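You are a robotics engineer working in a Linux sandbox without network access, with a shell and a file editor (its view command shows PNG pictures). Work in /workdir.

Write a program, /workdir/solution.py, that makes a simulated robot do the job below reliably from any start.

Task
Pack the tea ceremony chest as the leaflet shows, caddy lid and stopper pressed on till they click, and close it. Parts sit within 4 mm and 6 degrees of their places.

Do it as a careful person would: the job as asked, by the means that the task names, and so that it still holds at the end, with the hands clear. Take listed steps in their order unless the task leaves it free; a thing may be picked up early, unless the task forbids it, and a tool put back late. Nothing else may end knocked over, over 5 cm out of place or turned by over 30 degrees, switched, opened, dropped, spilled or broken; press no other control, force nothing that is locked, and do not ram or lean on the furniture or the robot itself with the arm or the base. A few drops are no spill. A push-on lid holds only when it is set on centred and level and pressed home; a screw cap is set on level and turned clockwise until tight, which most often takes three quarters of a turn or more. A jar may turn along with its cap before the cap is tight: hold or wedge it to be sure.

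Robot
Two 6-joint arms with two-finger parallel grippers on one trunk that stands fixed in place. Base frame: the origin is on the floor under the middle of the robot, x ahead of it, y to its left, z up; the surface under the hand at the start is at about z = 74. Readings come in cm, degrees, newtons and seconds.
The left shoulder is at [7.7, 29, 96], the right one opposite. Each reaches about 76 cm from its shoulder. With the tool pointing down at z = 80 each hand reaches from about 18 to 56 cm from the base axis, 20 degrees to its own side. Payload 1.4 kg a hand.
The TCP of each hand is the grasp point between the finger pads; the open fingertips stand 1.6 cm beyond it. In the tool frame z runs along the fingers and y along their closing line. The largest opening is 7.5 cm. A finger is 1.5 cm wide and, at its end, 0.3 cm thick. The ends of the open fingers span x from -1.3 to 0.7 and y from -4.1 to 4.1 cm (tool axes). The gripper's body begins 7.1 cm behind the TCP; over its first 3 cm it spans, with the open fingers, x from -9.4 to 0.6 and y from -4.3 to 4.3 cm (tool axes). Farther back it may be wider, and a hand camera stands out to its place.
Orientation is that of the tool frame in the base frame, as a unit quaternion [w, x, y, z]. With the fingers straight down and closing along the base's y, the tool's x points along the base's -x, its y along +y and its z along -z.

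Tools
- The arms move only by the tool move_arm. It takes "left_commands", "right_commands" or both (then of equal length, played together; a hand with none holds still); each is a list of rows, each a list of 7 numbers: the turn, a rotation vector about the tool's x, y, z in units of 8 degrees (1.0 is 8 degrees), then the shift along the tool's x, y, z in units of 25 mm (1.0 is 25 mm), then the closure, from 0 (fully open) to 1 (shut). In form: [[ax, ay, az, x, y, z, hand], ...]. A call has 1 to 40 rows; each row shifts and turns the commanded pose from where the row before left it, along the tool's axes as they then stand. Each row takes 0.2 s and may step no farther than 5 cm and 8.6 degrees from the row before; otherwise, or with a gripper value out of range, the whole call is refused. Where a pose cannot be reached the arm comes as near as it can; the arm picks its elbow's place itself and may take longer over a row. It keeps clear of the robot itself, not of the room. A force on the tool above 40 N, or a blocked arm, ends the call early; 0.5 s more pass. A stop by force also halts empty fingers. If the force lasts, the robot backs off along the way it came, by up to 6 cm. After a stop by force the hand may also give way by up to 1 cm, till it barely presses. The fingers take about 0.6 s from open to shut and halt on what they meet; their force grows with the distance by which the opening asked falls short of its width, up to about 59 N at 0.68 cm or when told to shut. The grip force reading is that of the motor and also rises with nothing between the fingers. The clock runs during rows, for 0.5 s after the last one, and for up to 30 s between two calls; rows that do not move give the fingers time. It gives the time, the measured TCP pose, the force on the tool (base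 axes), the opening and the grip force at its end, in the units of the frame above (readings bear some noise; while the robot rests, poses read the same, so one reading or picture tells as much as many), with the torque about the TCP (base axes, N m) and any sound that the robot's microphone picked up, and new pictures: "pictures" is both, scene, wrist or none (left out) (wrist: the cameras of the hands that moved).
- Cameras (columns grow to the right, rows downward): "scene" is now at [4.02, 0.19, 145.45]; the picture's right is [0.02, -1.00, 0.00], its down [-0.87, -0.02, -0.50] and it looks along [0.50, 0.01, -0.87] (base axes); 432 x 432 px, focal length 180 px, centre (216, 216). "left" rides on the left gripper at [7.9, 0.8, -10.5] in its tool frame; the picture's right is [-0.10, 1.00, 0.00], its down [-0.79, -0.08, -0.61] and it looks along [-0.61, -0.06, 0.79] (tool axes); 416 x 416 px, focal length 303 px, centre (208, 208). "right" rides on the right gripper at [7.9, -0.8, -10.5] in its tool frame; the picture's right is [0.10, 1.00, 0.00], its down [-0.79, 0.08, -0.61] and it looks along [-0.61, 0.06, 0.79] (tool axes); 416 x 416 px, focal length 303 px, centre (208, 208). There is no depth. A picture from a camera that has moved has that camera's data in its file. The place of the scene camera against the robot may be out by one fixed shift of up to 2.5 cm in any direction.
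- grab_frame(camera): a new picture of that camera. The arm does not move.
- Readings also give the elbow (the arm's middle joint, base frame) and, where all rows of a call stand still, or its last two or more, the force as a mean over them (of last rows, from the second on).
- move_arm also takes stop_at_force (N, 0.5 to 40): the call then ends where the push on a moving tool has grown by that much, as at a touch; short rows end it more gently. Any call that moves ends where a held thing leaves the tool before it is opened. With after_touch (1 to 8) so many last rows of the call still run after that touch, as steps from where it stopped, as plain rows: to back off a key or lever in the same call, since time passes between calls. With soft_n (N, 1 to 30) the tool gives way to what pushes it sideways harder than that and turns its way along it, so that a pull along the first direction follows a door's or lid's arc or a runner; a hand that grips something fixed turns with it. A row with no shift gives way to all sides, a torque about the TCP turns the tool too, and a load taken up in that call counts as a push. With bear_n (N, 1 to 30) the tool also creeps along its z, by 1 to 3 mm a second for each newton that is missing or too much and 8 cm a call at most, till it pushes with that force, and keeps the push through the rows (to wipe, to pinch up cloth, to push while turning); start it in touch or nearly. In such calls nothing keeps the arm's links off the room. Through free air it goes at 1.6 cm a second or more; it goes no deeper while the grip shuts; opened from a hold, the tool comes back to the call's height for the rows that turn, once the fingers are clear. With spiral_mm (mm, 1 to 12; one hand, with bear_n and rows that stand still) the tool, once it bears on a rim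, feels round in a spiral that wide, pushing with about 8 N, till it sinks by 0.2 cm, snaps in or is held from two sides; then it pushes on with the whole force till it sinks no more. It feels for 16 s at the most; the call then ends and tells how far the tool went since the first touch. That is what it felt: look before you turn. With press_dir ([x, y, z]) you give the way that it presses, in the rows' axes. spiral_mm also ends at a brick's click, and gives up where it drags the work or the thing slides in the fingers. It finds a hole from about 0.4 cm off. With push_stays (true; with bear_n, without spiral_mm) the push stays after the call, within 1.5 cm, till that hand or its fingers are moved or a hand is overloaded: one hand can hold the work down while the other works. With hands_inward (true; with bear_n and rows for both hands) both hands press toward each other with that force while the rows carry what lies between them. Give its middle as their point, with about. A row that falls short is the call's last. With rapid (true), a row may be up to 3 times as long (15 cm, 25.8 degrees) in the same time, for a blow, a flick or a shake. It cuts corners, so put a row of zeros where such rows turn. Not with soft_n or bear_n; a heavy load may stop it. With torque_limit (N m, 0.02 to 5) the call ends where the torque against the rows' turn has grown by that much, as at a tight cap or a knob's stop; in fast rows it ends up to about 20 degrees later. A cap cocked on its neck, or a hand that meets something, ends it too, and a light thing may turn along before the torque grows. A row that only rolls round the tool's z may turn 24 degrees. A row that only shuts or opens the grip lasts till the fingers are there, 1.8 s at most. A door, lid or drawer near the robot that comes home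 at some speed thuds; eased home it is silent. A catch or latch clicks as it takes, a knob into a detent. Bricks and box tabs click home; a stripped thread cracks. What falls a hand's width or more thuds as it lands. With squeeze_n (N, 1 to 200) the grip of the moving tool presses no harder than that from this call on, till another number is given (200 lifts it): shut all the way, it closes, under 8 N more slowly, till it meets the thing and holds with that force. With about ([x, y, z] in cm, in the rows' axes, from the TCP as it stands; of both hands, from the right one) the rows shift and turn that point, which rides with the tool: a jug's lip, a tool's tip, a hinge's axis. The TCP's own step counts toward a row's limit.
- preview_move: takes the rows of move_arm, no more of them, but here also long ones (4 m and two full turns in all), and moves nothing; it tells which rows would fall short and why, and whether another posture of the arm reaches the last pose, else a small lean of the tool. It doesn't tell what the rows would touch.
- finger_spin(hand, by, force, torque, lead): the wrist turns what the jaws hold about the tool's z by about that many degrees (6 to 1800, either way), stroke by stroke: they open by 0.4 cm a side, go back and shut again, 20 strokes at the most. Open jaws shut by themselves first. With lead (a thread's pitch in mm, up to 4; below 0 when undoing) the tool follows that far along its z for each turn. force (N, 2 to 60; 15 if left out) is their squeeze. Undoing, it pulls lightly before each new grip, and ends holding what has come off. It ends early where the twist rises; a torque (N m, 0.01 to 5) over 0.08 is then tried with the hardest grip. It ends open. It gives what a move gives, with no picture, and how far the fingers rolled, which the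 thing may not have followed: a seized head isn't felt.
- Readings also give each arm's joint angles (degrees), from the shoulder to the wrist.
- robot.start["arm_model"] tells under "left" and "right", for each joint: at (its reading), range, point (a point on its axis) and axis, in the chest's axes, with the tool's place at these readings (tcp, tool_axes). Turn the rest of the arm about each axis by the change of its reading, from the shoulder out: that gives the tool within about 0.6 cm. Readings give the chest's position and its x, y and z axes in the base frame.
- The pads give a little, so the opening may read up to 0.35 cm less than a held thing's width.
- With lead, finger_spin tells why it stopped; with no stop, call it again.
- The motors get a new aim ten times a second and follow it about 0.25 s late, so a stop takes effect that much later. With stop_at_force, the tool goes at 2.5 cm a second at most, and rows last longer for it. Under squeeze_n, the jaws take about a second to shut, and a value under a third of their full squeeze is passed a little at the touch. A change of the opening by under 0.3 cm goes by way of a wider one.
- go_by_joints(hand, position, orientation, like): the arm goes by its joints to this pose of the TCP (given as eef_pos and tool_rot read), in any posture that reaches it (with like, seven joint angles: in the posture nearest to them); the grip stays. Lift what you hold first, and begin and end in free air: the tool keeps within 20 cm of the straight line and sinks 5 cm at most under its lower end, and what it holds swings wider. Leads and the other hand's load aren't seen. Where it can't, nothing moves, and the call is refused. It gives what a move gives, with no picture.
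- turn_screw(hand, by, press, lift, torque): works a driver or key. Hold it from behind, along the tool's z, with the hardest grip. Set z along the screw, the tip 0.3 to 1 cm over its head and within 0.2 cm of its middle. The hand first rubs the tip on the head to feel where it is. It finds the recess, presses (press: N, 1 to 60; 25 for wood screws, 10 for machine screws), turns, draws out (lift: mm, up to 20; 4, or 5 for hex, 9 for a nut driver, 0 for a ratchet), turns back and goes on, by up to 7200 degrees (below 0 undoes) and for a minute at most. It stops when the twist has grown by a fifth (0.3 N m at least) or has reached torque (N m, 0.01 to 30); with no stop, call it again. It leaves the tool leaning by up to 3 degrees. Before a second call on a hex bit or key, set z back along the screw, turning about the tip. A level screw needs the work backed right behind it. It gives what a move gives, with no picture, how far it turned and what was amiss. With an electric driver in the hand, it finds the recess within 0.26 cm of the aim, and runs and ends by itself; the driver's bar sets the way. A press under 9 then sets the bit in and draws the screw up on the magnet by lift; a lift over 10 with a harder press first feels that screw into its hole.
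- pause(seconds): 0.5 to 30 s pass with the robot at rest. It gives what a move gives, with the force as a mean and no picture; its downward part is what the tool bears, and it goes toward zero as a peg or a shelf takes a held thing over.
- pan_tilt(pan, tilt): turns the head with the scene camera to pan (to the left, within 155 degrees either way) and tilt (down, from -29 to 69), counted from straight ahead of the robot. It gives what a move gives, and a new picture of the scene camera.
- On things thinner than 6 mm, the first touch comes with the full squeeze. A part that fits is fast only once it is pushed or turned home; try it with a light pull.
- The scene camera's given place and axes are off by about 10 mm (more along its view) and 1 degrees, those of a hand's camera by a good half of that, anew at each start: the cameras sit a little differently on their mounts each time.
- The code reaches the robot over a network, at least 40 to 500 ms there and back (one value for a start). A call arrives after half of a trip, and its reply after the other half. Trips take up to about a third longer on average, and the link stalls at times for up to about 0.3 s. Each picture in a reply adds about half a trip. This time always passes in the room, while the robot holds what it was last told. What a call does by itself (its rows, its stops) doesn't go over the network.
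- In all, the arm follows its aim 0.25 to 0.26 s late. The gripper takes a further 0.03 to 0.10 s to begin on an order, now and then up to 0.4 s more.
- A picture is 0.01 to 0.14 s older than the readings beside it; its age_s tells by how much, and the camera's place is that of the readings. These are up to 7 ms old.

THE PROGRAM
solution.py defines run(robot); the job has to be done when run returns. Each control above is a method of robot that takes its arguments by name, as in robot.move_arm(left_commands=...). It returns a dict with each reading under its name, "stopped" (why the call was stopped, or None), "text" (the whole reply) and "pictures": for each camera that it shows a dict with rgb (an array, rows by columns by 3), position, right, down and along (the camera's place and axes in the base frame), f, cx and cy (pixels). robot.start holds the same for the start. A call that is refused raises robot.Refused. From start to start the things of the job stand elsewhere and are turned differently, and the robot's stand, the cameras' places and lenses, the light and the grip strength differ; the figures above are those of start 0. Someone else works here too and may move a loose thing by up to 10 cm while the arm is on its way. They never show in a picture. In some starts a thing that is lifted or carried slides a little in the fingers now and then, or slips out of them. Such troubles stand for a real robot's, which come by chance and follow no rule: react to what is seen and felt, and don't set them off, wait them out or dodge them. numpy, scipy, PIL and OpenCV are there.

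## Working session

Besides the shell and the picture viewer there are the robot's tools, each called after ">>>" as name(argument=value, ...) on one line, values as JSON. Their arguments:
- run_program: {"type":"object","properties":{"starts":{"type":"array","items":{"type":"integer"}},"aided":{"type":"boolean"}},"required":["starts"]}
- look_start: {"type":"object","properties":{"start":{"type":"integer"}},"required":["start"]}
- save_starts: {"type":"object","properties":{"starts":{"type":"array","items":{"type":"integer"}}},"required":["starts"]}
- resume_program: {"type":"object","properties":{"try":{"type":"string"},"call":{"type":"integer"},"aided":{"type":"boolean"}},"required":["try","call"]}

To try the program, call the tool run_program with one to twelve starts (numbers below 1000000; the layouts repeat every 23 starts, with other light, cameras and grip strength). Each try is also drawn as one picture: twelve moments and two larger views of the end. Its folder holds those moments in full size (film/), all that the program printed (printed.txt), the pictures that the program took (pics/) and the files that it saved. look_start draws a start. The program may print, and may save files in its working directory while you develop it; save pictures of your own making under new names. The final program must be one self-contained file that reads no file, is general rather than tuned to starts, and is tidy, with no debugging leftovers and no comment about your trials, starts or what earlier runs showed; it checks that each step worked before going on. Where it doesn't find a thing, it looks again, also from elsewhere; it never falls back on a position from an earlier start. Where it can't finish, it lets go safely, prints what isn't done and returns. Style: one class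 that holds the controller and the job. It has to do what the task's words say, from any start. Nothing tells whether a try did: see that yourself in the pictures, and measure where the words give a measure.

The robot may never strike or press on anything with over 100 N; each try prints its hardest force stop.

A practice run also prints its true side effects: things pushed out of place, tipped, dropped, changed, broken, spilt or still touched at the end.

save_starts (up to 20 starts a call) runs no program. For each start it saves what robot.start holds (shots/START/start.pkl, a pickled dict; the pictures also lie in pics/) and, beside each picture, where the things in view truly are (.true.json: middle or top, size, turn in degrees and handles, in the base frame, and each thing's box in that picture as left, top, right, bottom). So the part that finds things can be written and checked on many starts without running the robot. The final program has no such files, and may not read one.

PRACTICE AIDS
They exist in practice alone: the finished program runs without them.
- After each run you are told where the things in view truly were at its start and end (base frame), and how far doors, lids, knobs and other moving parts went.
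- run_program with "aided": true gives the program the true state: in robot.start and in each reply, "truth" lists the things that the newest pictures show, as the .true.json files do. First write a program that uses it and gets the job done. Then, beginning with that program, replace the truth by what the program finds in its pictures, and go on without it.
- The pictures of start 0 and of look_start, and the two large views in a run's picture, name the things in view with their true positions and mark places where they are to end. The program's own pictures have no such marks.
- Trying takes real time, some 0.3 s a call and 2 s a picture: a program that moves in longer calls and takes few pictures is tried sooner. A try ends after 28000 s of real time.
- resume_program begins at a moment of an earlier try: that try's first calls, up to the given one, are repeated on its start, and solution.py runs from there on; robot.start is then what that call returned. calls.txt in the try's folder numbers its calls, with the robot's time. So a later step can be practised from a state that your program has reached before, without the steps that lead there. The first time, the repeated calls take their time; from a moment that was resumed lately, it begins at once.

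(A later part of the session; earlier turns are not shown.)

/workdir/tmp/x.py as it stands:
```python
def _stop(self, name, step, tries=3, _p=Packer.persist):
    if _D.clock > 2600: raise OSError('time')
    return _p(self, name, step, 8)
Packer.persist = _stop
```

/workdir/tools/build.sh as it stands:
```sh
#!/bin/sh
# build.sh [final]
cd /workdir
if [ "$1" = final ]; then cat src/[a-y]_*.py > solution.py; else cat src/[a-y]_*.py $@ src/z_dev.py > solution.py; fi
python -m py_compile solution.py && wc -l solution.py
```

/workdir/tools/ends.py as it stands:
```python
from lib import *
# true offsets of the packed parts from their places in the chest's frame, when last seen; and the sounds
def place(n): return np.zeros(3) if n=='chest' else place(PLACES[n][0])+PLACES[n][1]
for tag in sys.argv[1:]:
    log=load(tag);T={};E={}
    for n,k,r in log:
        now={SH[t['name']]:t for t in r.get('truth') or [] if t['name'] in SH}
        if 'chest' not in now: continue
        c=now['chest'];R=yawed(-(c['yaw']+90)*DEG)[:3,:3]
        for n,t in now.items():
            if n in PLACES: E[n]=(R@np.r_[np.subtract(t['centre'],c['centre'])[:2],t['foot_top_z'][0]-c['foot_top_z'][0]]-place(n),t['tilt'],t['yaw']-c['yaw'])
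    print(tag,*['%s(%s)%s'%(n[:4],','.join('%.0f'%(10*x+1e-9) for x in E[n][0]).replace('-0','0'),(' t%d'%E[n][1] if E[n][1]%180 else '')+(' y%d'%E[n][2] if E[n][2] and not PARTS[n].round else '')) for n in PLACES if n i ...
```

```bash
cd /workdir; cat src/g_motion.py src/h_plan.py
```

```text
    # ---------------------------------------------------------------------------- motion

    def anchor(self, hand):
        """Give an arm in free air a known command again, by an absolute move to where it is."""
        arm, q = self.arms[hand], self.state.q[hand]
        T = forward(hand, q)[0]
        turn = twist_of(T)[3:]
        quaternion = np.r_[np.cos(norm(turn) / 2), unit(turn) * np.sin(norm(turn) / 2)]
        with suppress(self.robot.Refused):
            self.note(self.robot.go_by_joints(hand=hand, position=T[:3, 3].tolist(), orientation=quaternion.tolist(),
                                              like=np.insert(q / DEG, 2, 0).tolist()))
            arm.command, arm.lost = q, False

    def send(self, commands, **options):
        """Play a list of joint commands for each of the given hands."""
        rows = {hand: rows_between(hand, [self.arms[hand].command, *path], self.arms[hand].opening)
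                for hand, path in commands.items()}
        length, starts = max(map(len, rows.values())), {hand: self.at(hand)[:3, 3] for hand in SIDE}
        for own in rows.values():
            own += [[0.0] * 6 + own[-1][6:]] * (length - len(own))
        for first in range(0, length, 40):
            reply = self.note(self.robot.move_arm(**{hand + "_commands": own[first:first + 40]
                                                     for hand, own in rows.items()}, **options))
            short = bool(reply["stopped"]) or any("out of reach" in key for key in reply)
            if short:
                break
        for hand, path in commands.items():
            arm = self.arms[hand]
            arm.command = self.state.q[hand] if short else path[-1]
            arm.lost |= short
        for hand, arm in self.arms.items():
            name = self.held(hand)
            if name and self.state.opening[hand] < max(arm.width - 0.6, 0.3 * arm.width):
                back = (starts[hand] - self.at(hand)[:3, 3]) * (1, 1, 0)
                T = shifted(self.at(name), back * 5 / max(norm(back), 10))
                self.put(name, shifted(T, -UP * depth_under(name, T, self.parts(name))), "board")
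                self.lose(name, "slipped out of the fingers")
        if short:
            raise RuntimeError("an arm was stopped on its way")
        return reply

    def leads(self, hand, q):
        """How far each joint's command must be ahead of it to move it down, and to move it up."""
        load = strains(hand, q, 0)[2]
        return np.outer([-1, 1], BAND + 0.07 * DEG * abs(load)) + 0.025 * DEG * load + self.arms[hand].leads.T

    def follow(self, paths, free=True, rest=0, **options):
        """Move through lists of motor angles, commanding each joint ahead by its friction."""
        commands, ways, before = {}, {}, self.state.q
        for hand, path in paths.items():
            commands[hand], way = [], np.zeros(6)
            for q, step in zip(path, np.diff([before[hand], *path], axis=0)):
                way = np.where(abs(step) > 0.02 * DEG, np.sign(step), way * (step * way > 0))
                down, up = self.leads(hand, q)
                commands[hand].append(q + (up + down) / 2 + way * (up - down) / 2)
            commands[hand] += commands[hand][-1:] * rest
            ways[hand] = way
        reply = self.send(commands, **options)
        for hand in paths:
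            self.learn_friction(hand, ways[hand], self.state.q[hand] - before[hand], free and not self.state.bearing[hand])
        return reply

    def learn_friction(self, hand, way, gone, free):
        """After a move in free air, note how far behind its command each joint came to rest."""
        arm, q = self.arms[hand], self.state.q[hand]
        keep = np.exp(-0.02 - abs(gone).max() / (60 * DEG))
        arm.leads, arm.doubt = keep * arm.leads, keep ** 2 * arm.doubt + (1 - keep ** 2) * BAND_DOUBT
        for j, misses in enumerate((arm.command - q - self.leads(hand, q)).T):
            slid = abs(gone[j]) > 0.15 * DEG and abs(gone).max() < 4 * DEG
            edge = int((gone[j] if slid else way[j] or misses.sum()) > 0)
            if free and (slid or way[j] or misses.prod() > 0):
                gain = arm.doubt[j, edge] / (arm.doubt[j, edge, edge] + LANDING[j] ** 2)
                arm.leads[j] += gain * misses[edge]
                arm.doubt[j] -= np.outer(gain, arm.doubt[j, edge])

    def levers(self, hand, point):
        """How each joint shifts a point of the tool and turns the tool, in base axes."""
        tool, _, twists = forward(hand, self.state.q[hand])
        return adjoint(pose(-apply(tool, point))) @ twists

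    def settle(self, hand, goal, point, tolerances, tries, slant=UP):
        """Creep up on a tool pose till a point of the tool is close to its place: across a slant, along it, and in angle."""
        wanted = forward(hand, self.reach(hand, goal))[0]
        scale = np.diag(1 / np.repeat(tolerances, (2, 1, 2, 1)))
        scale[:2, 2] = -slant[:2] / tolerances[0]
        for _ in range(tries):
            q = self.state.q[hand]
            tool = forward(hand, q)[0]
            if self.state.bearing[hand]:
                wanted = shifted(wanted, UP * max(apply(tool - wanted, point)[2] + 0.07, 0))
            error = scale @ np.r_[apply(wanted, point) - apply(tool, point), twist_of(wanted @ inverse(tool))[3:]]
            doubt = np.sqrt(self.arms[hand].doubt.diagonal(0, 1, 2).T + LANDING ** 2)
            step = cheapest_step(scale @ self.levers(hand, point), error, 0.6 * doubt)
            if norm(error) < 1.5 or not step.any():
                break
            self.follow({hand: [q + 0.7 * step, q + step]}, rest=1)

    def reach(self, hand, T):
        q = self.motor_joints(hand, T)
        if joint_room(q) < 0.5 * DEG:
            raise RuntimeError("the %s hand cannot reach %s" % (hand, T[:3, 3].round()))
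        return q

    def line(self, hand, *goals, speed=0.35, free=True):
        """Move the tool along straight lines through some poses."""
        path = [self.state.q[hand]]
        for start, goal in zip((self.at(hand), *goals), goals):
            step = twist_of(inverse(start) @ goal)
            path += [self.reach(hand, start @ nudge(step * share)) for share in np.linspace(0, 1, 7)[1:]]
        self.make_way(hand, path[2::2], ARM_GAP - 0.8)
        self.follow({hand: paced(hand, path, speed)}, free, rest=1)

    def safe_height(self):
        """The height above which nothing stands, wherever the parts are."""
        return self.at(self.box)[2, 3] + RIMS[self.box] if self.box in self.nodes else TABLE + 10

    def route(self, hand, goal):
        """The lowest arched joint path to a goal that keeps the hand and its load clear of the parts, and well above them."""
        name, start, base = self.held(hand), self.state.q[hand], self.at(hand + " base")
        balls, parts, best = hand_balls(self.state.opening[hand]), self.parts(*self.contents(hand)), (-1.0, None)
        if name:
            balls = np.vstack([balls, np.pad(apply(self.nodes[name].local, PARTS[name].points), ((0, 0), (0, 1)))])
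        for height in TABLE + np.arange(6, 37, 2):
            path = rounded(hand, [start, raised(hand, start, height), raised(hand, goal, height), goal])
            tools = np.array([base @ forward(hand, q + self.arms[hand].errors[0])[0] for q in path])
            points, away = apply(tools, balls[:, :3]), norm(tools[:, None, :2, 3] - tools[[0, -1], :2, 3])
            room = np.min([clearance(points, parts) - balls[:, 3], body_gaps(tools, balls) + 3,
                           2 + (points[..., 2] - self.safe_height()) / 4], -1)
            spare = (room - np.minimum(2.5, (room[:, None, [0, -1]] + 0.25 * away - 0.3).min(-1))).min()
            best = max(best, (spare, path), key=lambda pair: pair[0])
            if spare >= 0:
                break
        if best[1] is None:
            raise RuntimeError("the %s hand has no free way" % hand)
        return best[1]

    def arm_gap(self, hand, path, others=()):
        """How near an arm comes, along a joint path, to the other one: as it stands, and at some other angles."""
        own, other = (np.vstack([arm_balls(arm, q, OPEN_HAND) for q in angles])
                      for arm, angles in ((hand, path), (OTHER[hand], [self.state.q[OTHER[hand]], *others])))
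        return (cdist(own[:, :3], other[:, :3]) - own[:, 3:] - other[:, 3]).min()

    def make_way(self, hand, path, gap):
        """Park the other arm if it is idle and near a joint path of this one."""
        for outward in (15, 55):
            if not self.held(OTHER[hand]) and self.arm_gap(hand, path) < gap:
                self.park(OTHER[hand], outward)

    def travel(self, hand, T):
        """Take a hand over the parts to a pose."""
        if self.arms[hand].lost:
            self.anchor(hand)
        path = self.route(hand, self.reach(hand, T))
        self.make_way(hand, path, ARM_GAP)
        self.follow({hand: paced(hand, path, 0.6 if self.held(hand) else 0.9)}, rest=1)
        self.anchor(hand)

    def park(self, hand, outward=15):
        """Swing an idle arm out to its own side, by the way that leaves it most room."""
        if self.arms[hand].lost:
            self.anchor(hand)
        q, goal = self.state.q[hand], joints_for(hand, parked(hand, outward))
        up, out = raised(hand, q, TABLE + 17) - q, np.eye(6)[0] * np.clip(goal[0] - q[0], -25 * DEG, 0)

        def room(path):
            tools = np.array([self.at(hand) @ inverse(forward(hand, q)[0]) @ forward(hand, step)[0] for step in path])
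            return min(self.arm_gap(hand, path) - 1.5, gaps(tools, OPEN_HAND, self.parts()).min(), 2)

        paths = [rounded(hand, [q, q + first, q + up + out, goal]) for first in (up, up + out / 3, up + out, out / 3, out)]
        self.follow({hand: paced(hand, max(paths, key=lambda path: room(path[2:]) + room(path[6:])))})

    def set_opening(self, hand, opening):
        self.arms[hand].opening = min(opening, WIDE)
        self.send({hand: [self.arms[hand].command]}, squeeze_n=SQUEEZE)

    def relax(self, hand):
        """Take the strain off an arm that bears on something."""
        self.send({hand: [self.state.q[hand]]})

    # -------------------------------------------------------------------------- planning

    def prices(self, hand, tools, opening, rise, parts, margin=ROOMY):
        """How awkward each of a stack of tool poses is: infinite if it, or the way up from it, cannot be had."""
        to_base = inverse(self.at(hand + " base"))
        q = np.array([joints_for(hand, to_base @ shifted(tools, height * UP)) for height in (0, rise)])
        room = joint_room(q - self.arms[hand].errors[0]).min(0)
        able = (room > 4 * DEG) & (tools[..., 2, 2] < -0.3)
        result = np.full(room.shape, np.inf)
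        if able.any():
            tools, q, balls = tools[able], q[0][able], hand_balls(min(opening, WIDE))
            near = {name: T for name, T in parts.items() if distance(name, T, tools[:, :3, 3]).min() < 20}
            spare = gaps(tools, balls, near) - 0.05 * (-balls[:, 2]).clip(0)
            spare = np.array([spare[:, balls[:, 2] > 0.5].min(1), spare[:, balls[:, 2] < 0.5].min(1),
                              clearance(wrist_motors(hand, tools, q), near).min(1) - 4.8])
            blind = hidden((tools @ self.nodes[hand + " camera"].local)[:, :3, 3], apply(tools, TIP[None]).mean(0)[0], near)
            result[able] = (np.where(spare.min(0) > margin, 2.5 * ((1 - spare).clip(0) ** 2).sum(0), np.inf) + blind
                            + 1.5 * (1 - room[able] / (25 * DEG)).clip(0) ** 2 + 2 * abs(tools[:, 2, 1])
                            + 0.15 * abs(q - self.state.q[hand]).max(-1) + 0.2 * abs(q[:, 5])
                            + sum(3 * np.exp(-(((tools - bad) / (0.5, 0.5, 0.5, 4)) ** 2).sum((1, 2))) for bad in self.mishaps))
        return result

    def options(self, name, T, ways, margin):
        """The price of holding a part at a pose: by hand, by grip, and by the part's symmetries."""
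        parts = self.parts(name)
        tools, rise = T @ symmetries(name) @ ways.tools[:, None], rise_for(name, T, parts)
        result = np.empty((2, *tools.shape[:2]))
        for k, hand in enumerate(SIDE):
            for width in set(ways.widths):
                chosen = ways.widths == width
                result[k, chosen] = self.prices(hand, tools[chosen], width + SLACK, rise, parts, margin)
        return result + ways.prices[:, None] / 2

    def plan(self, name, goals, sliding=False, margin=ROOMY):
        """The first move on the cheapest way to bring a part to one of some poses, or None.

        Gives the hand, the tool's pose in the part's frame, the width there, and where to set the part down.
        """
        ways, targets, stops = grips(name, sliding), list(zip(goals, goals)), None
        sunk = np.clip(-clearance(apply(self.at(name), PARTS[name].points), self.parts(name)).min() + 0.07, 0, 0.4)
        here = self.options(name, shifted(self.at(name), sunk * UP), ways, margin)
        onward = [self.options(name, goal, ways, margin).min(-1) for goal in goals]
        for _ in range(0 if sliding else 2):
            if (here.min(-1) + onward).min() < max(9, here.min() + np.min(onward) + 3):
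                break
            stops = stops or [(stage, *[self.options(name, T, ways, margin).min(-1) for T in stage[:2 - np.allclose(*stage)]])
                              for stage in stages(name, self.at(name), self.parts(name), self.reserved)]
            least = np.min(onward, 0)
            onward += [stop[1] + (stop[-1] + least).min() + 2 for stop in stops]
            targets += [stop[0] for stop in stops]
        total = here.min(-1) + onward
        target, side, way = np.unravel_index(total.argmin(), total.shape)
        if np.isfinite(total.min()):
            return Record(hand=list(SIDE)[side], tool=symmetries(name)[here[side, way].argmin()] @ ways.tools[way],
                          width=ways.widths[way], number=target, target=targets[target][0], rest=targets[target][1],
                          last=target < len(goals), sliding=sliding)
        return self.plan(name, goals, sliding, TIGHT) if margin > TIGHT else None

    def watch(self, hand, points, name, distances=(19, 23, 28, 34), eyes=(), others=()):
        """Bring a hand's camera to where it best sees some points of a part, from another side than some eyes.

        The other arm may be about to pass through some joint angles; the first of them is the one to watch.
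        """
        middle, parts = points.mean(0), self.parts(name)
        bearing, mount = to_polar(hand, pose(middle))[0], self.nodes[hand + " camera"].local
        tools = np.array([aim(middle, bearing + heading * DEG, pitch * DEG) @ pose(-apply(mount, far * np.array([aside, -0.28, 1])))
                          for heading in range(-100, 101, 20) for pitch in range(-30, 51, 10)
                          for far in distances for aside in (-0.3, 0, 0.3)])
        prices = 0.3 * self.prices(hand, tools, WIDE, 0, {})
        able = np.isfinite(prices) & (tools[:, 0, 3] > 23) & (tools[:, 2, 3] > (TABLE + 11 if others else self.safe_height() + 3.5))
        tools, places = tools[able], apply(tools[able], mount[:3, 3][None])
        sight, reach = unit(points - places), norm(points - places)
        other = self.body(OTHER[hand], *others[:1], fingers=True)
        offsets = other[:, :3] - places
        along = sight @ np.swapaxes(offsets, 1, 2)
        depth = along.clip(0, reach[..., None])
        blocked = (norm(offsets)[:, None] ** 2 + depth * (depth - 2 * along) < other[:, 3].clip(0.6) ** 2).any(-1)
        x, y, z = np.moveaxis(apply(inverse(tools @ mount), points), -1, 0)
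        blocked |= (abs(x) > np.where(y < -0.1 * z, 0.64, 0.25) * z) | (abs(y + 0.16 * z) > 0.48 * z)
        alike = np.max([unit(middle - places[:, 0]) @ unit(middle - eye) for eye in (middle, *eyes)], 0).clip(0.5)
        prices = prices[able] + 3 * blocked.mean(1) + 0.04 * reach.mean(1) + 0.2 * reach.std(1) * bool(others) + 1.5 * alike
        best, least = None, np.inf
        for k in np.argsort(prices):
            if prices[k] > least - 0.1:
                break
            price = prices[k] + 3 * (hidden(points, places[k, 0], parts) & ~blocked[k]).mean()
            q = self.motor_joints(hand, tools[k])
            if (price < least and gaps(tools[k], OPEN_HAND, self.parts()).min() > 2.5
                    and self.arm_gap(hand, [q], others) > ARM_GAP + 0.5
                    and (not self.held(OTHER[hand]) or self.arm_gap(hand, self.route(hand, q)[2:]) > ARM_GAP - 0.5)):
                best, least = tools[k], price
        if best is not None:
            self.arms[hand].opening = WIDE
            self.travel(hand, best)
        return best is not None
```

```bash
cd /workdir; tools/build.sh tmp/x.py; cd tools; head -20 lib.py; for s in "1,1" "0.98,0.98" "0.985,1"; do echo $s; time python t_held.py stopper 030,031 "a,b=$s; PARTS['stopper']=part('straw', solid([(r*a,z*b) for r,z in [(0, 0), (0.55, 0), (0.55, 0.68), (0.88, 0.68), (0.89, 2.2), (0, 2.2)]]))"; done 2>&1 | grep -v -e '^$' -e user -e sys
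```

```text
2422 solution.py
import sys,glob,pickle,time,os
sys.path.insert(0,'/workdir/tools')
os.environ['OMP_NUM_THREADS']='1';os.environ['OPENBLAS_NUM_THREADS']='1'
_s=''.join(open(f).read() for f in sorted(glob.glob('/workdir/src/[a-y]_*.py')));open('/workdir/tmp/all.py','w').write(_s);exec(compile(_s,'/workdir/tmp/all.py','exec'));cv2.setNumThreads(1)
np.set_printoptions(precision=2,suppress=True,linewidth=170)
A=np.array
def overlay(view,traces,s=2,crop=None):
    im=cv2.resize(view.rgb.clip(0,255).astype(np.uint8),None,fx=s,fy=s,interpolation=cv2.INTER_CUBIC)[:,:,::-1].copy()
    for t in traces:
        for u,o in zip(t.pixels,t.outline):
            x,y=np.round((u+.5)*s-.5).astype(int);im[y:y+1+(s>1.5),x:x+1+(s>1.5)]=(255,0,255) if o else (255,255,0)
    return im
def montage(ims,c,f='/workdir/tmp/m.png'):
    H=max(i.shape[0] for i in ims);W=max(i.shape[1] for i in ims);c=min(c,len(ims));m=np.zeros((H*-(-len(ims)//c),W*c,3),np.uint8)
    for k,i in enumerate(ims): m[k//c*H:k//c*H+i.shape[0],k%c*W:k%c*W+i.shape[1]]=i
    cv2.imwrite(f,m)
def qpose(r,h):
    from scipy.spatial.transform import Rotation as Rot
    w,x,y,z=r[h+'_tool_rot'];return pose(r[h+'_eef_pos'],Rot.from_quat([x,y,z,w]).as_rotvec())
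def rawview(pic,T):
1,1
stopper 23 mean [ 1.61  0.29 -0.37] sd [1.13 0.58 0.55] xy rms 1.59 worst 3.8@30 2.7@37 2.6@49
real	0m14.775s
0.98,0.98
stopper 23 mean [ 1.2   0.29 -0.21] sd [1.31 0.61 0.56] xy rms 1.63 worst 4.4@30 3.6@56 2.5@53
real	0m15.248s
0.985,1
stopper 23 mean [ 1.98  0.3  -0.36] sd [1.66 0.57 0.65] xy rms 2.21 worst 6.8@56 4.8@30 2.7@53
real	0m15.510s
```

>>> run_program(starts=[62,54,58,60,61,63,64,65,66,67,68,69], aided=true)

```text
start 62: the program ran to its end; ended at 1371 s after 749 calls; force stops 0; side effects: none; picture: runs/032_start62/film.png
truly, at the start (base frame, cm): tea chest middle [58.0, -3.0, 79.3], turned -90.0 degrees; matcha bowl middle [60.2, -22.1, 77.8], turned -55.0 degrees; purple pad middle [60.8, -43.5, 74.4], turned 179.0 degrees; red caddy middle [46.9, -19.0, 76.6], turned -54.0 degrees; black tube middle [43.7, -45.4, 76.5], turned 27.0 degrees; bamboo whisk middle [38.7, -27.2, 78.4], turned 119.0 degrees; blue sweets jar middle [34.3, -17.9, 77.5], turned -115.0 degrees; pink holder middle [46.0, 11.4, 77.0], turned -59.0 degrees; linen roll middle [54.4, -46.5, 77.0], turned -100.0 degrees; upper tier middle [58.0, 22.2, 76.6], turned -90.0 degrees; scoop case middle [45.5, 24.5, 75.8], turned -90.0 degrees; folded hand fan middle [36.8, 20.8, 75.8], turned 121.0 degrees; chest lid middle [40.0, -3.0, 76.3], turned -90.0 degrees; caddy lid middle [67.7, -40.5, 75.5], turned 157.0 degrees; straw stopper middle [56.8, -37.1, 76.1], turned -34.0 degrees
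truly, at the end (base frame, cm): tea chest middle [39.4, -2.1, 79.3], turned -91.0 degrees; upper tier middle [39.4, -2.1, 84.6], turned 89.0 degrees; chest lid middle [39.3, -2.2, 86.9], turned -91.0 degrees; green work board middle [49.5, -3.0, 74.9], turned -90.0 degrees
Trying again: the linen is not where it was
The chest is packed and closed.
calls 750 real 3176 cpu 236

start 54: the program ran to its end; ended at 1163 s after 683 calls; force stops 0; side effects: none; picture: runs/032_start54/film.png
truly, at the start (base frame, cm): tea chest middle [53.0, -3.0, 79.3], turned -90.0 degrees; matcha bowl middle [50.2, -22.8, 77.8], turned 83.0 degrees; purple pad middle [49.5, -42.1, 74.4], turned -56.0 degrees; red caddy middle [32.6, -25.0, 76.6], turned -76.0 degrees; black tube middle [66.6, -36.6, 76.0], turned 83.0 degrees; bamboo whisk middle [34.7, -35.0, 78.4], turned 159.0 degrees; blue sweets jar middle [39.2, -42.5, 76.5], turned -172.0 degrees; pink holder middle [51.5, 14.0, 77.0], turned -21.0 degrees; linen roll middle [46.5, -34.7, 78.0], turned -158.0 degrees; upper tier middle [56.9, 30.2, 76.6], turned 9.0 degrees; scoop case middle [40.5, 24.5, 75.8], turned -90.0 degrees; folded hand fan middle [37.1, 30.5, 75.8], turned 90.0 degrees; chest lid middle [35.0, -3.0, 76.3], turned -90.0 degrees; caddy lid middle [27.0, -41.7, 75.5], turned 1.0 degrees; straw stopper middle [38.9, -30.4, 76.1], turned 119.0 degrees; green work board middle [44.5, -3.0, 74.9], turned -90.0 degrees
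truly, at the end (base frame, cm): tea chest middle [39.3, -2.0, 79.3], turned -91.0 degrees; upper tier middle [39.3, -2.0, 84.6], turned -91.0 degrees; chest lid middle [39.3, -2.1, 86.9], turned -91.0 degrees; green work board middle [44.5, -3.0, 74.9], turned -90.0 degrees
The chest is packed and closed.
calls 684 real 2699 cpu 142

start 58: the program ran to its end; ended at 1308 s after 840 calls; force stops 0; side effects: none; picture: runs/032_start58/film.png
truly, at the start (base frame, cm): tea chest middle [57.6, -13.8, 79.3], turned -91.0 degrees; matcha bowl middle [55.4, -33.3, 77.8], turned -91.0 degrees; purple pad middle [59.8, -46.9, 75.4], turned -14.0 degrees; red caddy middle [43.2, -31.7, 76.6], turned 175.0 degrees; black tube middle [70.4, -50.3, 76.0], turned -99.0 degrees; bamboo whisk middle [39.9, -56.9, 75.2], turned 164.0 degrees; blue sweets jar middle [47.6, -56.2, 76.5], turned 46.0 degrees; pink holder middle [31.4, 19.5, 76.0], turned -116.0 degrees; linen roll middle [34.9, -32.2, 78.0], turned 55.0 degrees; upper tier middle [58.3, 11.3, 76.6], turned -91.0 degrees; scoop case middle [46.6, 8.9, 75.8], turned -98.0 degrees; folded hand fan middle [38.3, 12.7, 75.8], turned -91.0 degrees; chest lid middle [39.6, -13.4, 76.3], turned -91.0 degrees; caddy lid middle [47.4, -44.0, 76.0], turned 125.0 degrees; straw stopper middle [35.2, -51.5, 75.1], turned 29.0 degrees; green work board middle [49.1, -13.6, 74.9], turned -91.0 degrees
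truly, at the end (base frame, cm): tea chest middle [40.7, -12.0, 79.3], turned -92.0 degrees; upper tier middle [40.7, -12.0, 84.6], turned -93.0 degrees; chest lid middle [40.8, -12.0, 86.9], turned -93.0 degrees; green work board middle [49.1, -13.6, 74.9], turned -91.0 degrees
Trying again: the stopper slipped out of the fingers
Trying again: the whisk is blocked from this side
The chest is packed and closed.
calls 841 real 3020 cpu 205

start 60: the program ran to its end; ended at 1416 s after 849 calls; force stops 0; side effects: none; picture: runs/032_start60/film.png
truly, at the start (base frame, cm): tea chest middle [58.0, -8.0, 79.3], turned -90.0 degrees; matcha bowl middle [56.3, -27.5, 77.8], turned -90.0 degrees; purple pad middle [32.9, -45.6, 75.2], turned -91.0 degrees; red caddy middle [45.8, -25.0, 76.6], turned -90.0 degrees; black tube middle [71.6, -43.6, 76.0], turned 91.0 degrees; bamboo whisk middle [32.6, -31.5, 78.4], turned -15.0 degrees; blue sweets jar middle [43.6, -32.9, 77.5], turned 4.0 degrees; pink holder middle [46.0, 8.0, 77.0], turned -90.0 degrees; linen roll middle [39.5, -49.4, 77.0], turned 101.0 degrees; upper tier middle [58.0, 17.2, 76.6], turned -90.0 degrees; scoop case middle [45.5, 19.5, 75.8], turned -90.0 degrees; folded hand fan middle [34.4, 30.1, 75.7], turned -107.0 degrees; chest lid middle [40.0, -8.0, 76.3], turned -90.0 degrees; caddy lid middle [64.1, -51.2, 75.0], turned -121.0 degrees; straw stopper middle [65.6, -36.1, 76.1], turned 39.0 degrees; green work board middle [49.5, -8.0, 74.9], turned -90.0 degrees
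truly, at the end (base frame, cm): tea chest middle [39.4, -3.8, 79.3], turned -92.0 degrees; upper tier middle [39.3, -3.9, 84.6], turned -92.0 degrees; chest lid middle [39.3, -4.0, 86.9], turned -92.0 degrees; green work board middle [49.5, -8.0, 74.9], turned -90.0 degrees
Trying again: the stopper is not where it was
The chest is packed and closed.
calls 850 real 3103 cpu 231

start 61: the program did not end by itself; ended at 1008 s after 448 calls; force stops 0; side effects: cha caddy is still touched; picture: runs/032_start61/film.png
truly, at the start (base frame, cm): tea chest middle [58.0, 7.0, 79.3], turned -90.0 degrees; matcha bowl middle [56.3, -12.5, 77.8], turned -90.0 degrees; purple pad middle [54.6, -34.1, 74.4], turned -154.0 degrees; red caddy middle [46.6, -17.6, 76.6], turned 65.0 degrees; black tube middle [34.7, -32.5, 76.9], turned -46.0 degrees; bamboo whisk middle [72.7, -26.3, 75.2], turned 98.0 degrees; blue sweets jar middle [47.4, -34.3, 75.9], turned -180.0 degrees; pink holder middle [38.3, 21.5, 77.0], turned -16.0 degrees; linen roll middle [63.4, -18.1, 78.0], turned 83.0 degrees; upper tier middle [58.0, 32.2, 76.6], turned -90.0 degrees; scoop case middle [46.1, 44.3, 75.8], turned -94.0 degrees; folded hand fan middle [38.0, 33.0, 75.8], turned -90.0 degrees; chest lid middle [40.0, 7.0, 76.3], turned -90.0 degrees; caddy lid middle [31.7, -16.4, 75.8], turned -164.0 degrees; straw stopper middle [38.9, -20.6, 76.1], turned -94.0 degrees; green work board middle [49.5, 7.0, 74.9], turned -90.0 degrees
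truly, at the end (base frame, cm): tea chest middle [41.7, 4.2, 79.3], turned -90.0 degrees; matcha bowl middle [41.6, 9.3, 78.4], turned -54.0 degrees; purple pad middle [41.7, 9.3, 77.6], turned -93.0 degrees; red caddy middle [41.8, 9.3, 87.0], turned 95.0 degrees; black tube middle [44.9, -2.3, 78.1], turned 21.0 degrees; bamboo whisk middle [44.9, -2.3, 79.4], turned -18.0 degrees; blue sweets jar middle [38.4, -2.8, 78.1], turned -106.0 degrees; pink holder middle [37.7, 2.4, 77.6], turned -19.0 degrees; linen roll middle [63.4, -18.1, 78.0], turned 83.0 degrees; upper tier middle [58.0, 32.2, 76.6], turned -90.0 degrees; scoop case middle [46.1, 44.3, 75.8], turned -94.0 degrees; folded hand fan middle [38.0, 33.0, 75.8], turned -90.0 degrees; chest lid middle [42.6, -47.9, 75.3], turned 135.0 degrees; caddy lid middle [31.7, -16.4, 75.8], turned -164.0 degrees; straw stopper middle [38.4, -2.8, 81.0], turned -73.0 degrees; green work board middle [49.5, 7.0, 74.9], turned -90.0 degrees
Trying again: the whisk is not where it was

start 63: the program ran to its end; ended at 1213 s after 732 calls; force stops 0; side effects: none; picture: runs/032_start63/film.png
truly, at the start (base frame, cm): tea chest middle [58.0, 7.0, 79.3], turned -90.0 degrees; matcha bowl middle [56.3, -12.5, 77.8], turned -90.0 degrees; purple pad middle [63.8, -28.2, 75.4], turned -160.0 degrees; red caddy middle [45.0, -10.6, 76.6], turned 154.0 degrees; black tube middle [32.9, -22.2, 77.5], turned -1.0 degrees; bamboo whisk middle [61.4, -20.4, 78.4], turned 81.0 degrees; blue sweets jar middle [30.8, -11.3, 77.0], turned 82.0 degrees; pink holder middle [30.4, 36.5, 75.3], turned -88.0 degrees; linen roll middle [34.5, -33.7, 74.9], turned 0.0 degrees; upper tier middle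 [58.0, 32.2, 76.6], turned -90.0 degrees; scoop case middle [45.5, 34.5, 75.8], turned -90.0 degrees; folded hand fan middle [38.0, 33.0, 75.8], turned -90.0 degrees; chest lid middle [40.0, 7.0, 76.3], turned -90.0 degrees; caddy lid middle [39.0, -37.9, 75.0], turned 148.0 degrees; straw stopper middle [54.5, -29.2, 76.1], turned -117.0 degrees; green work board middle [49.5, 7.0, 74.9], turned -90.0 degrees
truly, at the end (base frame, cm): tea chest middle [41.2, 4.2, 79.3], turned -90.0 degrees; upper tier middle [41.2, 4.2, 84.6], turned -90.0 degrees; chest lid middle [41.2, 4.2, 86.9], turned -90.0 degrees; green work board middle [49.5, 7.0, 74.9], turned -90.0 degrees
The chest is packed and closed.
calls 733 real 2807 cpu 183

start 64: the program ran to its end; ended at 1069 s after 592 calls; force stops 0; side effects: none; picture: runs/032_start64/film.png
truly, at the start (base frame, cm): tea chest middle [53.0, -3.0, 79.3], turned -90.0 degrees; matcha bowl middle [51.3, -22.5, 77.8], turned -90.0 degrees; purple pad middle [61.4, -39.6, 75.4], turned -31.0 degrees; red caddy middle [40.8, -20.0, 76.6], turned -90.0 degrees; black tube middle [29.0, -44.1, 76.5], turned -113.0 degrees; bamboo whisk middle [44.7, -43.6, 77.4], turned 103.0 degrees; blue sweets jar middle [31.8, -33.8, 77.5], turned 166.0 degrees; pink holder middle [27.9, 29.3, 77.0], turned -71.0 degrees; linen roll middle [46.1, -33.1, 78.0], turned -160.0 degrees; upper tier middle [53.0, 22.2, 76.6], turned -90.0 degrees; scoop case middle [41.5, 20.8, 75.8], turned 88.0 degrees; folded hand fan middle [36.1, 19.0, 75.8], turned -91.0 degrees; chest lid middle [35.0, -3.0, 76.3], turned -90.0 degrees; caddy lid middle [69.4, -28.7, 75.0], turned 15.0 degrees; straw stopper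 middle [36.5, -36.9, 76.1], turned -85.0 degrees; green work board middle [44.5, -3.0, 74.9], turned -90.0 degrees
truly, at the end (base frame, cm): tea chest middle [41.0, -1.9, 79.3], turned -90.0 degrees; upper tier middle [41.0, -1.9, 84.6], turned -90.0 degrees; chest lid middle [40.9, -1.9, 86.9], turned -90.0 degrees; green work board middle [44.5, -3.0, 74.9], turned -90.0 degrees
The chest is packed and closed.
calls 593 real 2523 cpu 140

start 65: the program ran to its end; ended at 1010 s after 660 calls; force stops 0; side effects: none; picture: runs/032_start65/film.png
truly, at the start (base frame, cm): tea chest middle [53.0, 2.0, 79.3], turned -90.0 degrees; matcha bowl middle [60.7, -38.7, 76.8], turned -40.0 degrees; purple pad middle [57.3, -27.4, 75.4], turned -179.0 degrees; red caddy middle [33.7, -23.4, 76.6], turned 32.0 degrees; black tube middle [34.7, -38.2, 76.5], turned -48.0 degrees; bamboo whisk middle [25.7, -34.8, 77.4], turned -102.0 degrees; blue sweets jar middle [55.2, -17.9, 77.5], turned 180.0 degrees; pink holder middle [28.0, 24.7, 77.0], turned -166.0 degrees; linen roll middle [45.7, -17.1, 78.0], turned 163.0 degrees; upper tier middle [53.0, 27.2, 76.6], turned -90.0 degrees; scoop case middle [40.5, 29.5, 75.8], turned -90.0 degrees; folded hand fan middle [33.0, 28.0, 75.8], turned -90.0 degrees; chest lid middle [35.0, 2.0, 76.3], turned -90.0 degrees; caddy lid middle [48.5, -41.0, 75.0], turned 113.0 degrees; straw stopper middle [47.8, -13.8, 76.1], turned -80.0 degrees; green work board middle [44.5, 2.0, 74.9], turned -90.0 degrees
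truly, at the end (base frame, cm): tea chest middle [41.2, 0.0, 79.3], turned -90.0 degrees; upper tier middle [41.1, -0.1, 84.6], turned -90.0 degrees; chest lid middle [41.0, -0.1, 86.9], turned -90.0 degrees; green work board middle [44.5, 2.0, 74.9], turned -90.0 degrees
Trying again: the caddy is not where it was
The chest is packed and closed.
calls 661 real 2431 cpu 136

start 66: the program ran to its end; ended at 1496 s after 869 calls; force stops 0; side effects: none; picture: runs/032_start66/film.png
truly, at the start (base frame, cm): tea chest middle [57.4, -2.6, 79.3], turned -90.0 degrees; matcha bowl middle [55.7, -22.1, 77.8], turned -90.0 degrees; purple pad middle [51.3, -33.3, 75.4], turned -76.0 degrees; red caddy middle [41.4, -20.8, 76.6], turned 110.0 degrees; black tube middle [37.8, -37.8, 77.5], turned -15.0 degrees; bamboo whisk middle [34.0, -17.7, 78.4], turned -176.0 degrees; blue sweets jar middle [69.8, -30.4, 75.8], turned -96.0 degrees; pink holder middle [33.0, 28.2, 77.0], turned 136.0 degrees; linen roll middle [51.3, -43.5, 74.9], turned -180.0 degrees; upper tier middle [57.4, 22.6, 76.6], turned -90.0 degrees; scoop case middle [45.7, 28.3, 75.8], turned -85.0 degrees; folded hand fan middle [41.4, 25.5, 75.8], turned -93.0 degrees; chest lid middle [39.4, -2.6, 76.3], turned -90.0 degrees; caddy lid middle [41.5, -46.8, 75.0], turned -89.0 degrees; straw stopper middle [34.1, -28.3, 76.1], turned 44.0 degrees; green work board middle [48.9, -2.6, 74.9], turned -90.0 degrees
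truly, at the end (base frame, cm): tea chest middle [40.3, -2.3, 79.3], turned -89.0 degrees; upper tier middle [40.2, -2.3, 84.6], turned -89.0 degrees; chest lid middle [40.2, -2.4, 86.9], turned -89.0 degrees; green work board middle [48.9, -2.6, 74.9], turned -90.0 degrees
Trying again: the linen is not where it was
Trying again: the cap is not where it was
The chest is packed and closed.
calls 870 real 3328 cpu 254

start 67: the program ran to its end; ended at 1234 s after 816 calls; force stops 0; side effects: none; picture: runs/032_start67/film.png
truly, at the start (base frame, cm): tea chest middle [58.0, -3.0, 79.3], turned -90.0 degrees; matcha bowl middle [69.3, -30.7, 76.8], turned 99.0 degrees; purple pad middle [56.2, -19.4, 75.4], turned 89.0 degrees; red caddy middle [45.8, -20.0, 76.6], turned -90.0 degrees; black tube middle [56.3, -33.0, 77.5], turned 32.0 degrees; bamboo whisk middle [43.3, -45.2, 77.4], turned 138.0 degrees; blue sweets jar middle [33.6, -27.4, 77.5], turned 57.0 degrees; pink holder middle [32.9, 21.2, 77.0], turned 69.0 degrees; upper tier middle [58.0, 22.2, 76.6], turned -90.0 degrees; scoop case middle [45.5, 24.5, 75.8], turned -90.0 degrees; folded hand fan middle [39.8, 20.6, 75.8], turned 106.0 degrees; chest lid middle [40.0, -3.0, 76.3], turned -90.0 degrees; caddy lid middle [59.9, -50.9, 75.0], turned 94.0 degrees; straw stopper middle [41.7, -39.2, 76.1], turned -33.0 degrees; green work board middle [49.5, -3.0, 74.9], turned -90.0 degrees
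truly, at the end (base frame, cm): tea chest middle [40.7, -2.2, 79.3], turned -90.0 degrees; upper tier middle [40.8, -2.3, 84.6], turned -90.0 degrees; chest lid middle [40.8, -2.3, 86.9], turned -90.0 degrees; green work board middle [49.5, -3.0, 74.9], turned -90.0 degrees
Trying again: the bowl is not where it was
The chest is packed and closed.
calls 817 real 2883 cpu 189

start 68: the program ran to its end; ended at 1121 s after 805 calls; force stops 0; side effects: none; picture: runs/032_start68/film.png
truly, at the start (base frame, cm): tea chest middle [58.0, 7.0, 79.3], turned -90.0 degrees; matcha bowl middle [46.8, -12.6, 77.8], turned -79.0 degrees; purple pad middle [58.0, -37.3, 74.4], turned 119.0 degrees; red caddy middle [50.5, -22.1, 76.6], turned 101.0 degrees; black tube middle [57.1, -27.5, 77.5], turned -172.0 degrees; bamboo whisk middle [40.1, -31.7, 77.4], turned -148.0 degrees; blue sweets jar middle [33.3, -24.7, 77.5], turned -93.0 degrees; pink holder middle [46.0, 23.0, 77.0], turned -90.0 degrees; linen roll middle [66.0, -9.4, 78.0], turned 53.0 degrees; upper tier middle [58.0, 32.2, 76.6], turned -90.0 degrees; scoop case middle [45.5, 34.5, 75.8], turned -90.0 degrees; folded hand fan middle [38.1, 37.0, 75.8], turned -75.0 degrees; chest lid middle [40.0, 7.0, 76.3], turned -90.0 degrees; caddy lid middle [67.0, -21.9, 75.9], turned 169.0 degrees; straw stopper middle [38.3, -13.2, 76.1], turned 77.0 degrees; green work board middle [49.5, 7.0, 74.9], turned -90.0 degrees
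truly, at the end (base frame, cm): tea chest middle [40.4, 5.3, 79.3], turned -89.0 degrees; upper tier middle [40.4, 5.3, 84.6], turned 91.0 degrees; chest lid middle [40.4, 5.2, 86.9], turned -89.0 degrees; green work board middle [49.5, 7.0, 74.9], turned -90.0 degrees
Trying again: the caddy is not where it was
The chest is packed and closed.
calls 806 real 2706 cpu 150

start 69: the program did not end by itself; ended at 1017 s after 628 calls; force stops 0; side effects: cha lid is still touched; picture: runs/032_start69/film.png
truly, at the start (base frame, cm): tea chest middle [53.0, 2.0, 79.3], turned -90.0 degrees; matcha bowl middle [50.7, -19.8, 77.8], turned -92.0 degrees; purple pad middle [61.2, -28.2, 75.4], turned -44.0 degrees; red caddy middle [35.5, -21.2, 76.6], turned -111.0 degrees; black tube middle [36.3, -37.4, 76.9], turned 83.0 degrees; bamboo whisk middle [30.2, -30.0, 78.4], turned -21.0 degrees; blue sweets jar middle [27.6, -19.4, 77.5], turned 174.0 degrees; pink holder middle [26.1, 27.4, 76.0], turned -70.0 degrees; linen roll middle [52.1, -37.2, 77.0], turned 94.0 degrees; upper tier middle [53.0, 27.2, 76.6], turned -90.0 degrees; scoop case middle [38.1, 36.6, 75.8], turned 78.0 degrees; folded hand fan middle [33.0, 28.0, 75.8], turned -90.0 degrees; chest lid middle [35.0, 2.0, 76.3], turned -90.0 degrees; caddy lid middle [44.8, -36.5, 75.6], turned 123.0 degrees; straw stopper middle [63.8, -33.7, 75.1], turned -162.0 degrees; green work board middle [44.5, 2.0, 74.9], turned -90.0 degrees
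truly, at the end (base frame, cm): tea chest middle [39.7, 0.0, 79.3], turned -89.0 degrees; upper tier middle [39.7, -0.1, 84.6], turned -89.0 degrees; scoop case middle [43.4, -0.2, 84.4], turned -90.0 degrees; folded hand fan middle [36.2, -0.2, 84.4], turned -89.0 degrees; chest lid middle [39.6, 0.3, 90.9], turned -89.0 degrees; green work board middle [44.5, 2.0, 74.9], turned -90.0 degrees; tea ceremony chest leaflet middle [76.8, 2.3, 87.3], turned -85.0 degrees
Trying again: the chest is not where it was
```

```bash
cd /workdir/runs; ls -la 032_start61 032_start69 032_start62 | head -50; tail -3 032_start61/calls.txt | cut -c1-300; tail -3 032_start69/calls.txt | cut -c1-300; cat 032_start61/printed.txt; free -m; cat /sys/fs/cgroup/memory.max /sys/fs/cgroup/memory.peak /sys/fs/cgroup/memory.events 2>/dev/null; dmesg 2>/dev/null | tail -5; df -h /workdir /tmp
```

```text
032_start61:
total 1380
drwxr-xr-x   4 agent agent    4096 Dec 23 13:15 .
drwxr-xr-x 122 agent agent    4096 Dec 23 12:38 ..
-rw-r--r--   1 agent agent    9738 Jan  1  1970 calls.txt
drwxr-xr-x   2 agent agent    4096 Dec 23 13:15 film
-rw-r--r--   1 agent agent 1234003 Jan  1  1970 film.png
drwxr-xr-x   2 agent agent   16384 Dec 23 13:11 pics
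-rw-r--r--   1 agent agent      44 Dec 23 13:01 printed.txt
-rw-r--r--   1 agent agent  129508 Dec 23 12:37 solution.py

032_start62:
total 186232
drwxr-xr-x   4 agent agent      4096 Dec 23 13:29 .
drwxr-xr-x 122 agent agent      4096 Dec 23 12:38 ..
-rw-r--r--   1 agent agent     16533 Jan  1  1970 calls.txt
drwxr-xr-x   2 agent agent      4096 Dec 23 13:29 film
-rw-r--r--   1 agent agent   1170991 Jan  1  1970 film.png
-rw-r--r--   1 agent agent 134971485 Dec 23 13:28 log.pkl
-rw-r--r--   1 agent agent     32231 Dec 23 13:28 notes.txt
drwxr-xr-x   2 agent agent     20480 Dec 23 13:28 pics
-rw-r--r--   1 agent agent       104 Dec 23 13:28 printed.txt
-rw-r--r--   1 agent agent  54325188 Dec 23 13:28 snaps.pkl
-rw-r--r--   1 agent agent    129508 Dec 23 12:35 solution.py

032_start69:
total 1380
drwxr-xr-x   4 agent agent    4096 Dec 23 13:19 .
drwxr-xr-x 122 agent agent    4096 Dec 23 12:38 ..
-rw-r--r--   1 agent agent   13682 Jan  1  1970 calls.txt
drwxr-xr-x   2 agent agent    4096 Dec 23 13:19 film
-rw-r--r--   1 agent agent 1228608 Jan  1  1970 film.png
drwxr-xr-x   2 agent agent   20480 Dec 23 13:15 pics
-rw-r--r--   1 agent agent      44 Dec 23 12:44 printed.txt
-rw-r--r--   1 agent agent  129508 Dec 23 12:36 solution.py
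446 1000.8 s grab_frame
447 1006.3 s move_arm
448 1007.5 s go_by_joints
626 983.0 s move_arm
627 984.1 s go_by_joints
628 1016.8 s move_arm
Trying again: the whisk is not where it was
               total        used        free      shared  buff/cache   available
Mem:            3984         381        3317          13         539        3602
Swap:              0           0           0
Filesystem      Size  Used Avail Use% Mounted on
/dev/vda        252G   22G   60G  27% /
/dev/vda        252G   22G   60G  27% /
```

```bash
cd /workdir/tools; python ends.py $(cd ../runs; ls -d 032_* | grep -v -e 61 -e 69) | sed -E 's/[a-z]+\(-?[0-2],-?[0-2],-?[01]\) ?//g'
```

```text
032_start54 ['snap', 'snap']
032_start58 y-1 y-1 ['thud', 'snap', 'snap']
032_start60 ['snap', 'snap']
032_start62 whis(1,3,0) y180 ['snap', 'snap']
032_start63 whis(3,-1,0) ['snap', 'pop', 'snap', 'snap']
032_start64 ['snap', 'snap']
032_start65 ['snap', 'snap']
032_start66 ['snap', 'snap']
032_start67 y-1 ['snap', 'snap']
032_start68 cadd(1,-3,0) cap(1,-3,0) y180 y-1 ['snap', 'snap']
```

```bash
cd /workdir; grep -n "tier" runs/032_start62/notes.txt | cut -c1-200 | head -40
```

```text
2:14 50s    cand tier 0.63 [57.7 22.3 75.1] t0 0.23 [39.  -1.9 74.1] t1 0.20 [39.  -5.5 74.2] t0
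332:540 999s == tier pack
333:540 999s  pick tier left h2.1 p15 last at [57.61 22.27 75.01] t0 TRUE [58.0, 22.2, 76.6] 0
335:544 1013s     see tier True l75/629 
336:546 1016s     see tier True l76/633 
338:548 1021s   picked tier True w 0.64
339:553 1028s     see tier True l74/648 
340:553 1028s  pick tier left h1.7 p15 last at [54.7  25.94 75.03] t0 TRUE [55.1, 25.8, 76.6] 0
341:556 1034s     see tier True l74/710 
342:558 1036s     see tier True l69/658 
344:561 1044s   picked tier True w 0.56
345:563 1046s     see tier True l72/599 
347:570 1066s     see tier True r70/558 l73/613 bel [-0.    0.18  3.89] t0.8 y-179.3 TRUE [0.  0.2 3.8] t1 y180
349:573 1070s     see tier True r72/704 l72/614 bel [ 0.04 -0.04  1.32] t0.3 y-179.9 TRUE [0.  0.  1.2] t0 y179
352:576 1074s     see tier True r71/750 l72/614 bel [ 0.14 -0.07  0.85] t0.1 y-180.0 TRUE [ 0.  -0.1  0.9] t0 y179
355:579 1077s     see tier True r68/751 l71/615 bel [ 0.04 -0.1   0.95] t0.1 y179.9 TRUE [ 0.  -0.1  0.9] t0 y179
360:587 1088s     see tier True l77/696 r61/740 bel [-0.12 -0.05  0.03] t0.2 y-180.0 TRUE [-0.1  0.   0. ] t0 y179
361:587 1088s  SITS tier True bel [-0.12 -0.05  0.03] t0.2 y-180.0 TRUE [-0.1  0.   0. ] t0 y179
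378:624 1167s     see tier True r71/598 l79/586 bel [-0.14 -0.06  0.04] t0.2 y0.0 TRUE [-0.1  0.   0. ] t0 y179
380:627 1170s     see tier True r72/528 l76/588 bel [-0.12 -0.06  0.04] t0.1 y-0.0 TRUE [-0.1  0.   0. ] t0 y179
383:634 1180s     see tier True r74/528 l74/594 bel [-0.12 -0.06  0.04] t0.1 y0.0 TRUE [-0.1  0.   0. ] t0 y179
387:641 1190s     see tier True l80/624 r71/604 bel [-0.13 -0.06  0.05] t0.1 y0.0 TRUE [-0.1  0.   0. ] t0 y179
397:657 1219s     see tier True r68/862 l80/555 bel [-0.13 -0.06  0.05] t0.1 y0.0 TRUE [-0.1  0.   0. ] t0 y179
399:660 1223s     see tier True r69/815 l75/541 bel [-0.12 -0.06  0.05] t0.1 y0.0 TRUE [-0.1  0.   0. ] t0 y179
402:670 1238s     see tier True r65/766 l73/536 bel [-0.12 -0.06  0.05] t0.1 y0.0 TRUE [-0.1  0.   0. ] t0 y179
408:679 1250s     see tier True l80/554 r68/775 bel [-0.12 -0.06  0.05] t0.1 y0.0 TRUE [-0.1  0.   0. ] t0 y179
417:694 1271s     see tier True r68/868 l79/547 bel [-0.12 -0.06  0.05] t0.1 y0.0 TRUE [-0.1  0.   0. ] t0 y180
419:697 1275s     see tier True r65/762 l77/541 bel [-0.12 -0.06  0.05] t0.1 y0.0 TRUE [-0.1  0.   0. ] t0 y180
422:704 1285s     see tier True r66/754 l76/526 bel [-0.12 -0.06  0.05] t0.1 y0.0 TRUE [-0.1  0.   0. ] t0 y180
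428:713 1298s     see tier True l76/565 r75/780 bel [-0.12 -0.06  0.05] t0.1 y0.0 TRUE [0. 0. 0.] t0 y180
438:728 1332s     see tier True r79/561 - bel [-0.12 -0.06  0.05] t0.1 y0.0 TRUE [0. 0. 0.] t0 y180
440:731 1336s     see tier True r82/328 - bel [-0.12 -0.06  0.05] t0.1 y0.0 TRUE [0. 0. 0.] t0 y180
443:740 1348s     see tier True r86/317 - bel [-0.12 -0.06  0.05] t0.1 y0.0 TRUE [0. 0. 0.] t0 y180
447:747 1358s     see tier True - r58/212 - r58/211 - r58/211 bel [-0.12 -0.05  0.04] t0.1 y0.0 TRUE [0. 0. 0.] t0 y180
```

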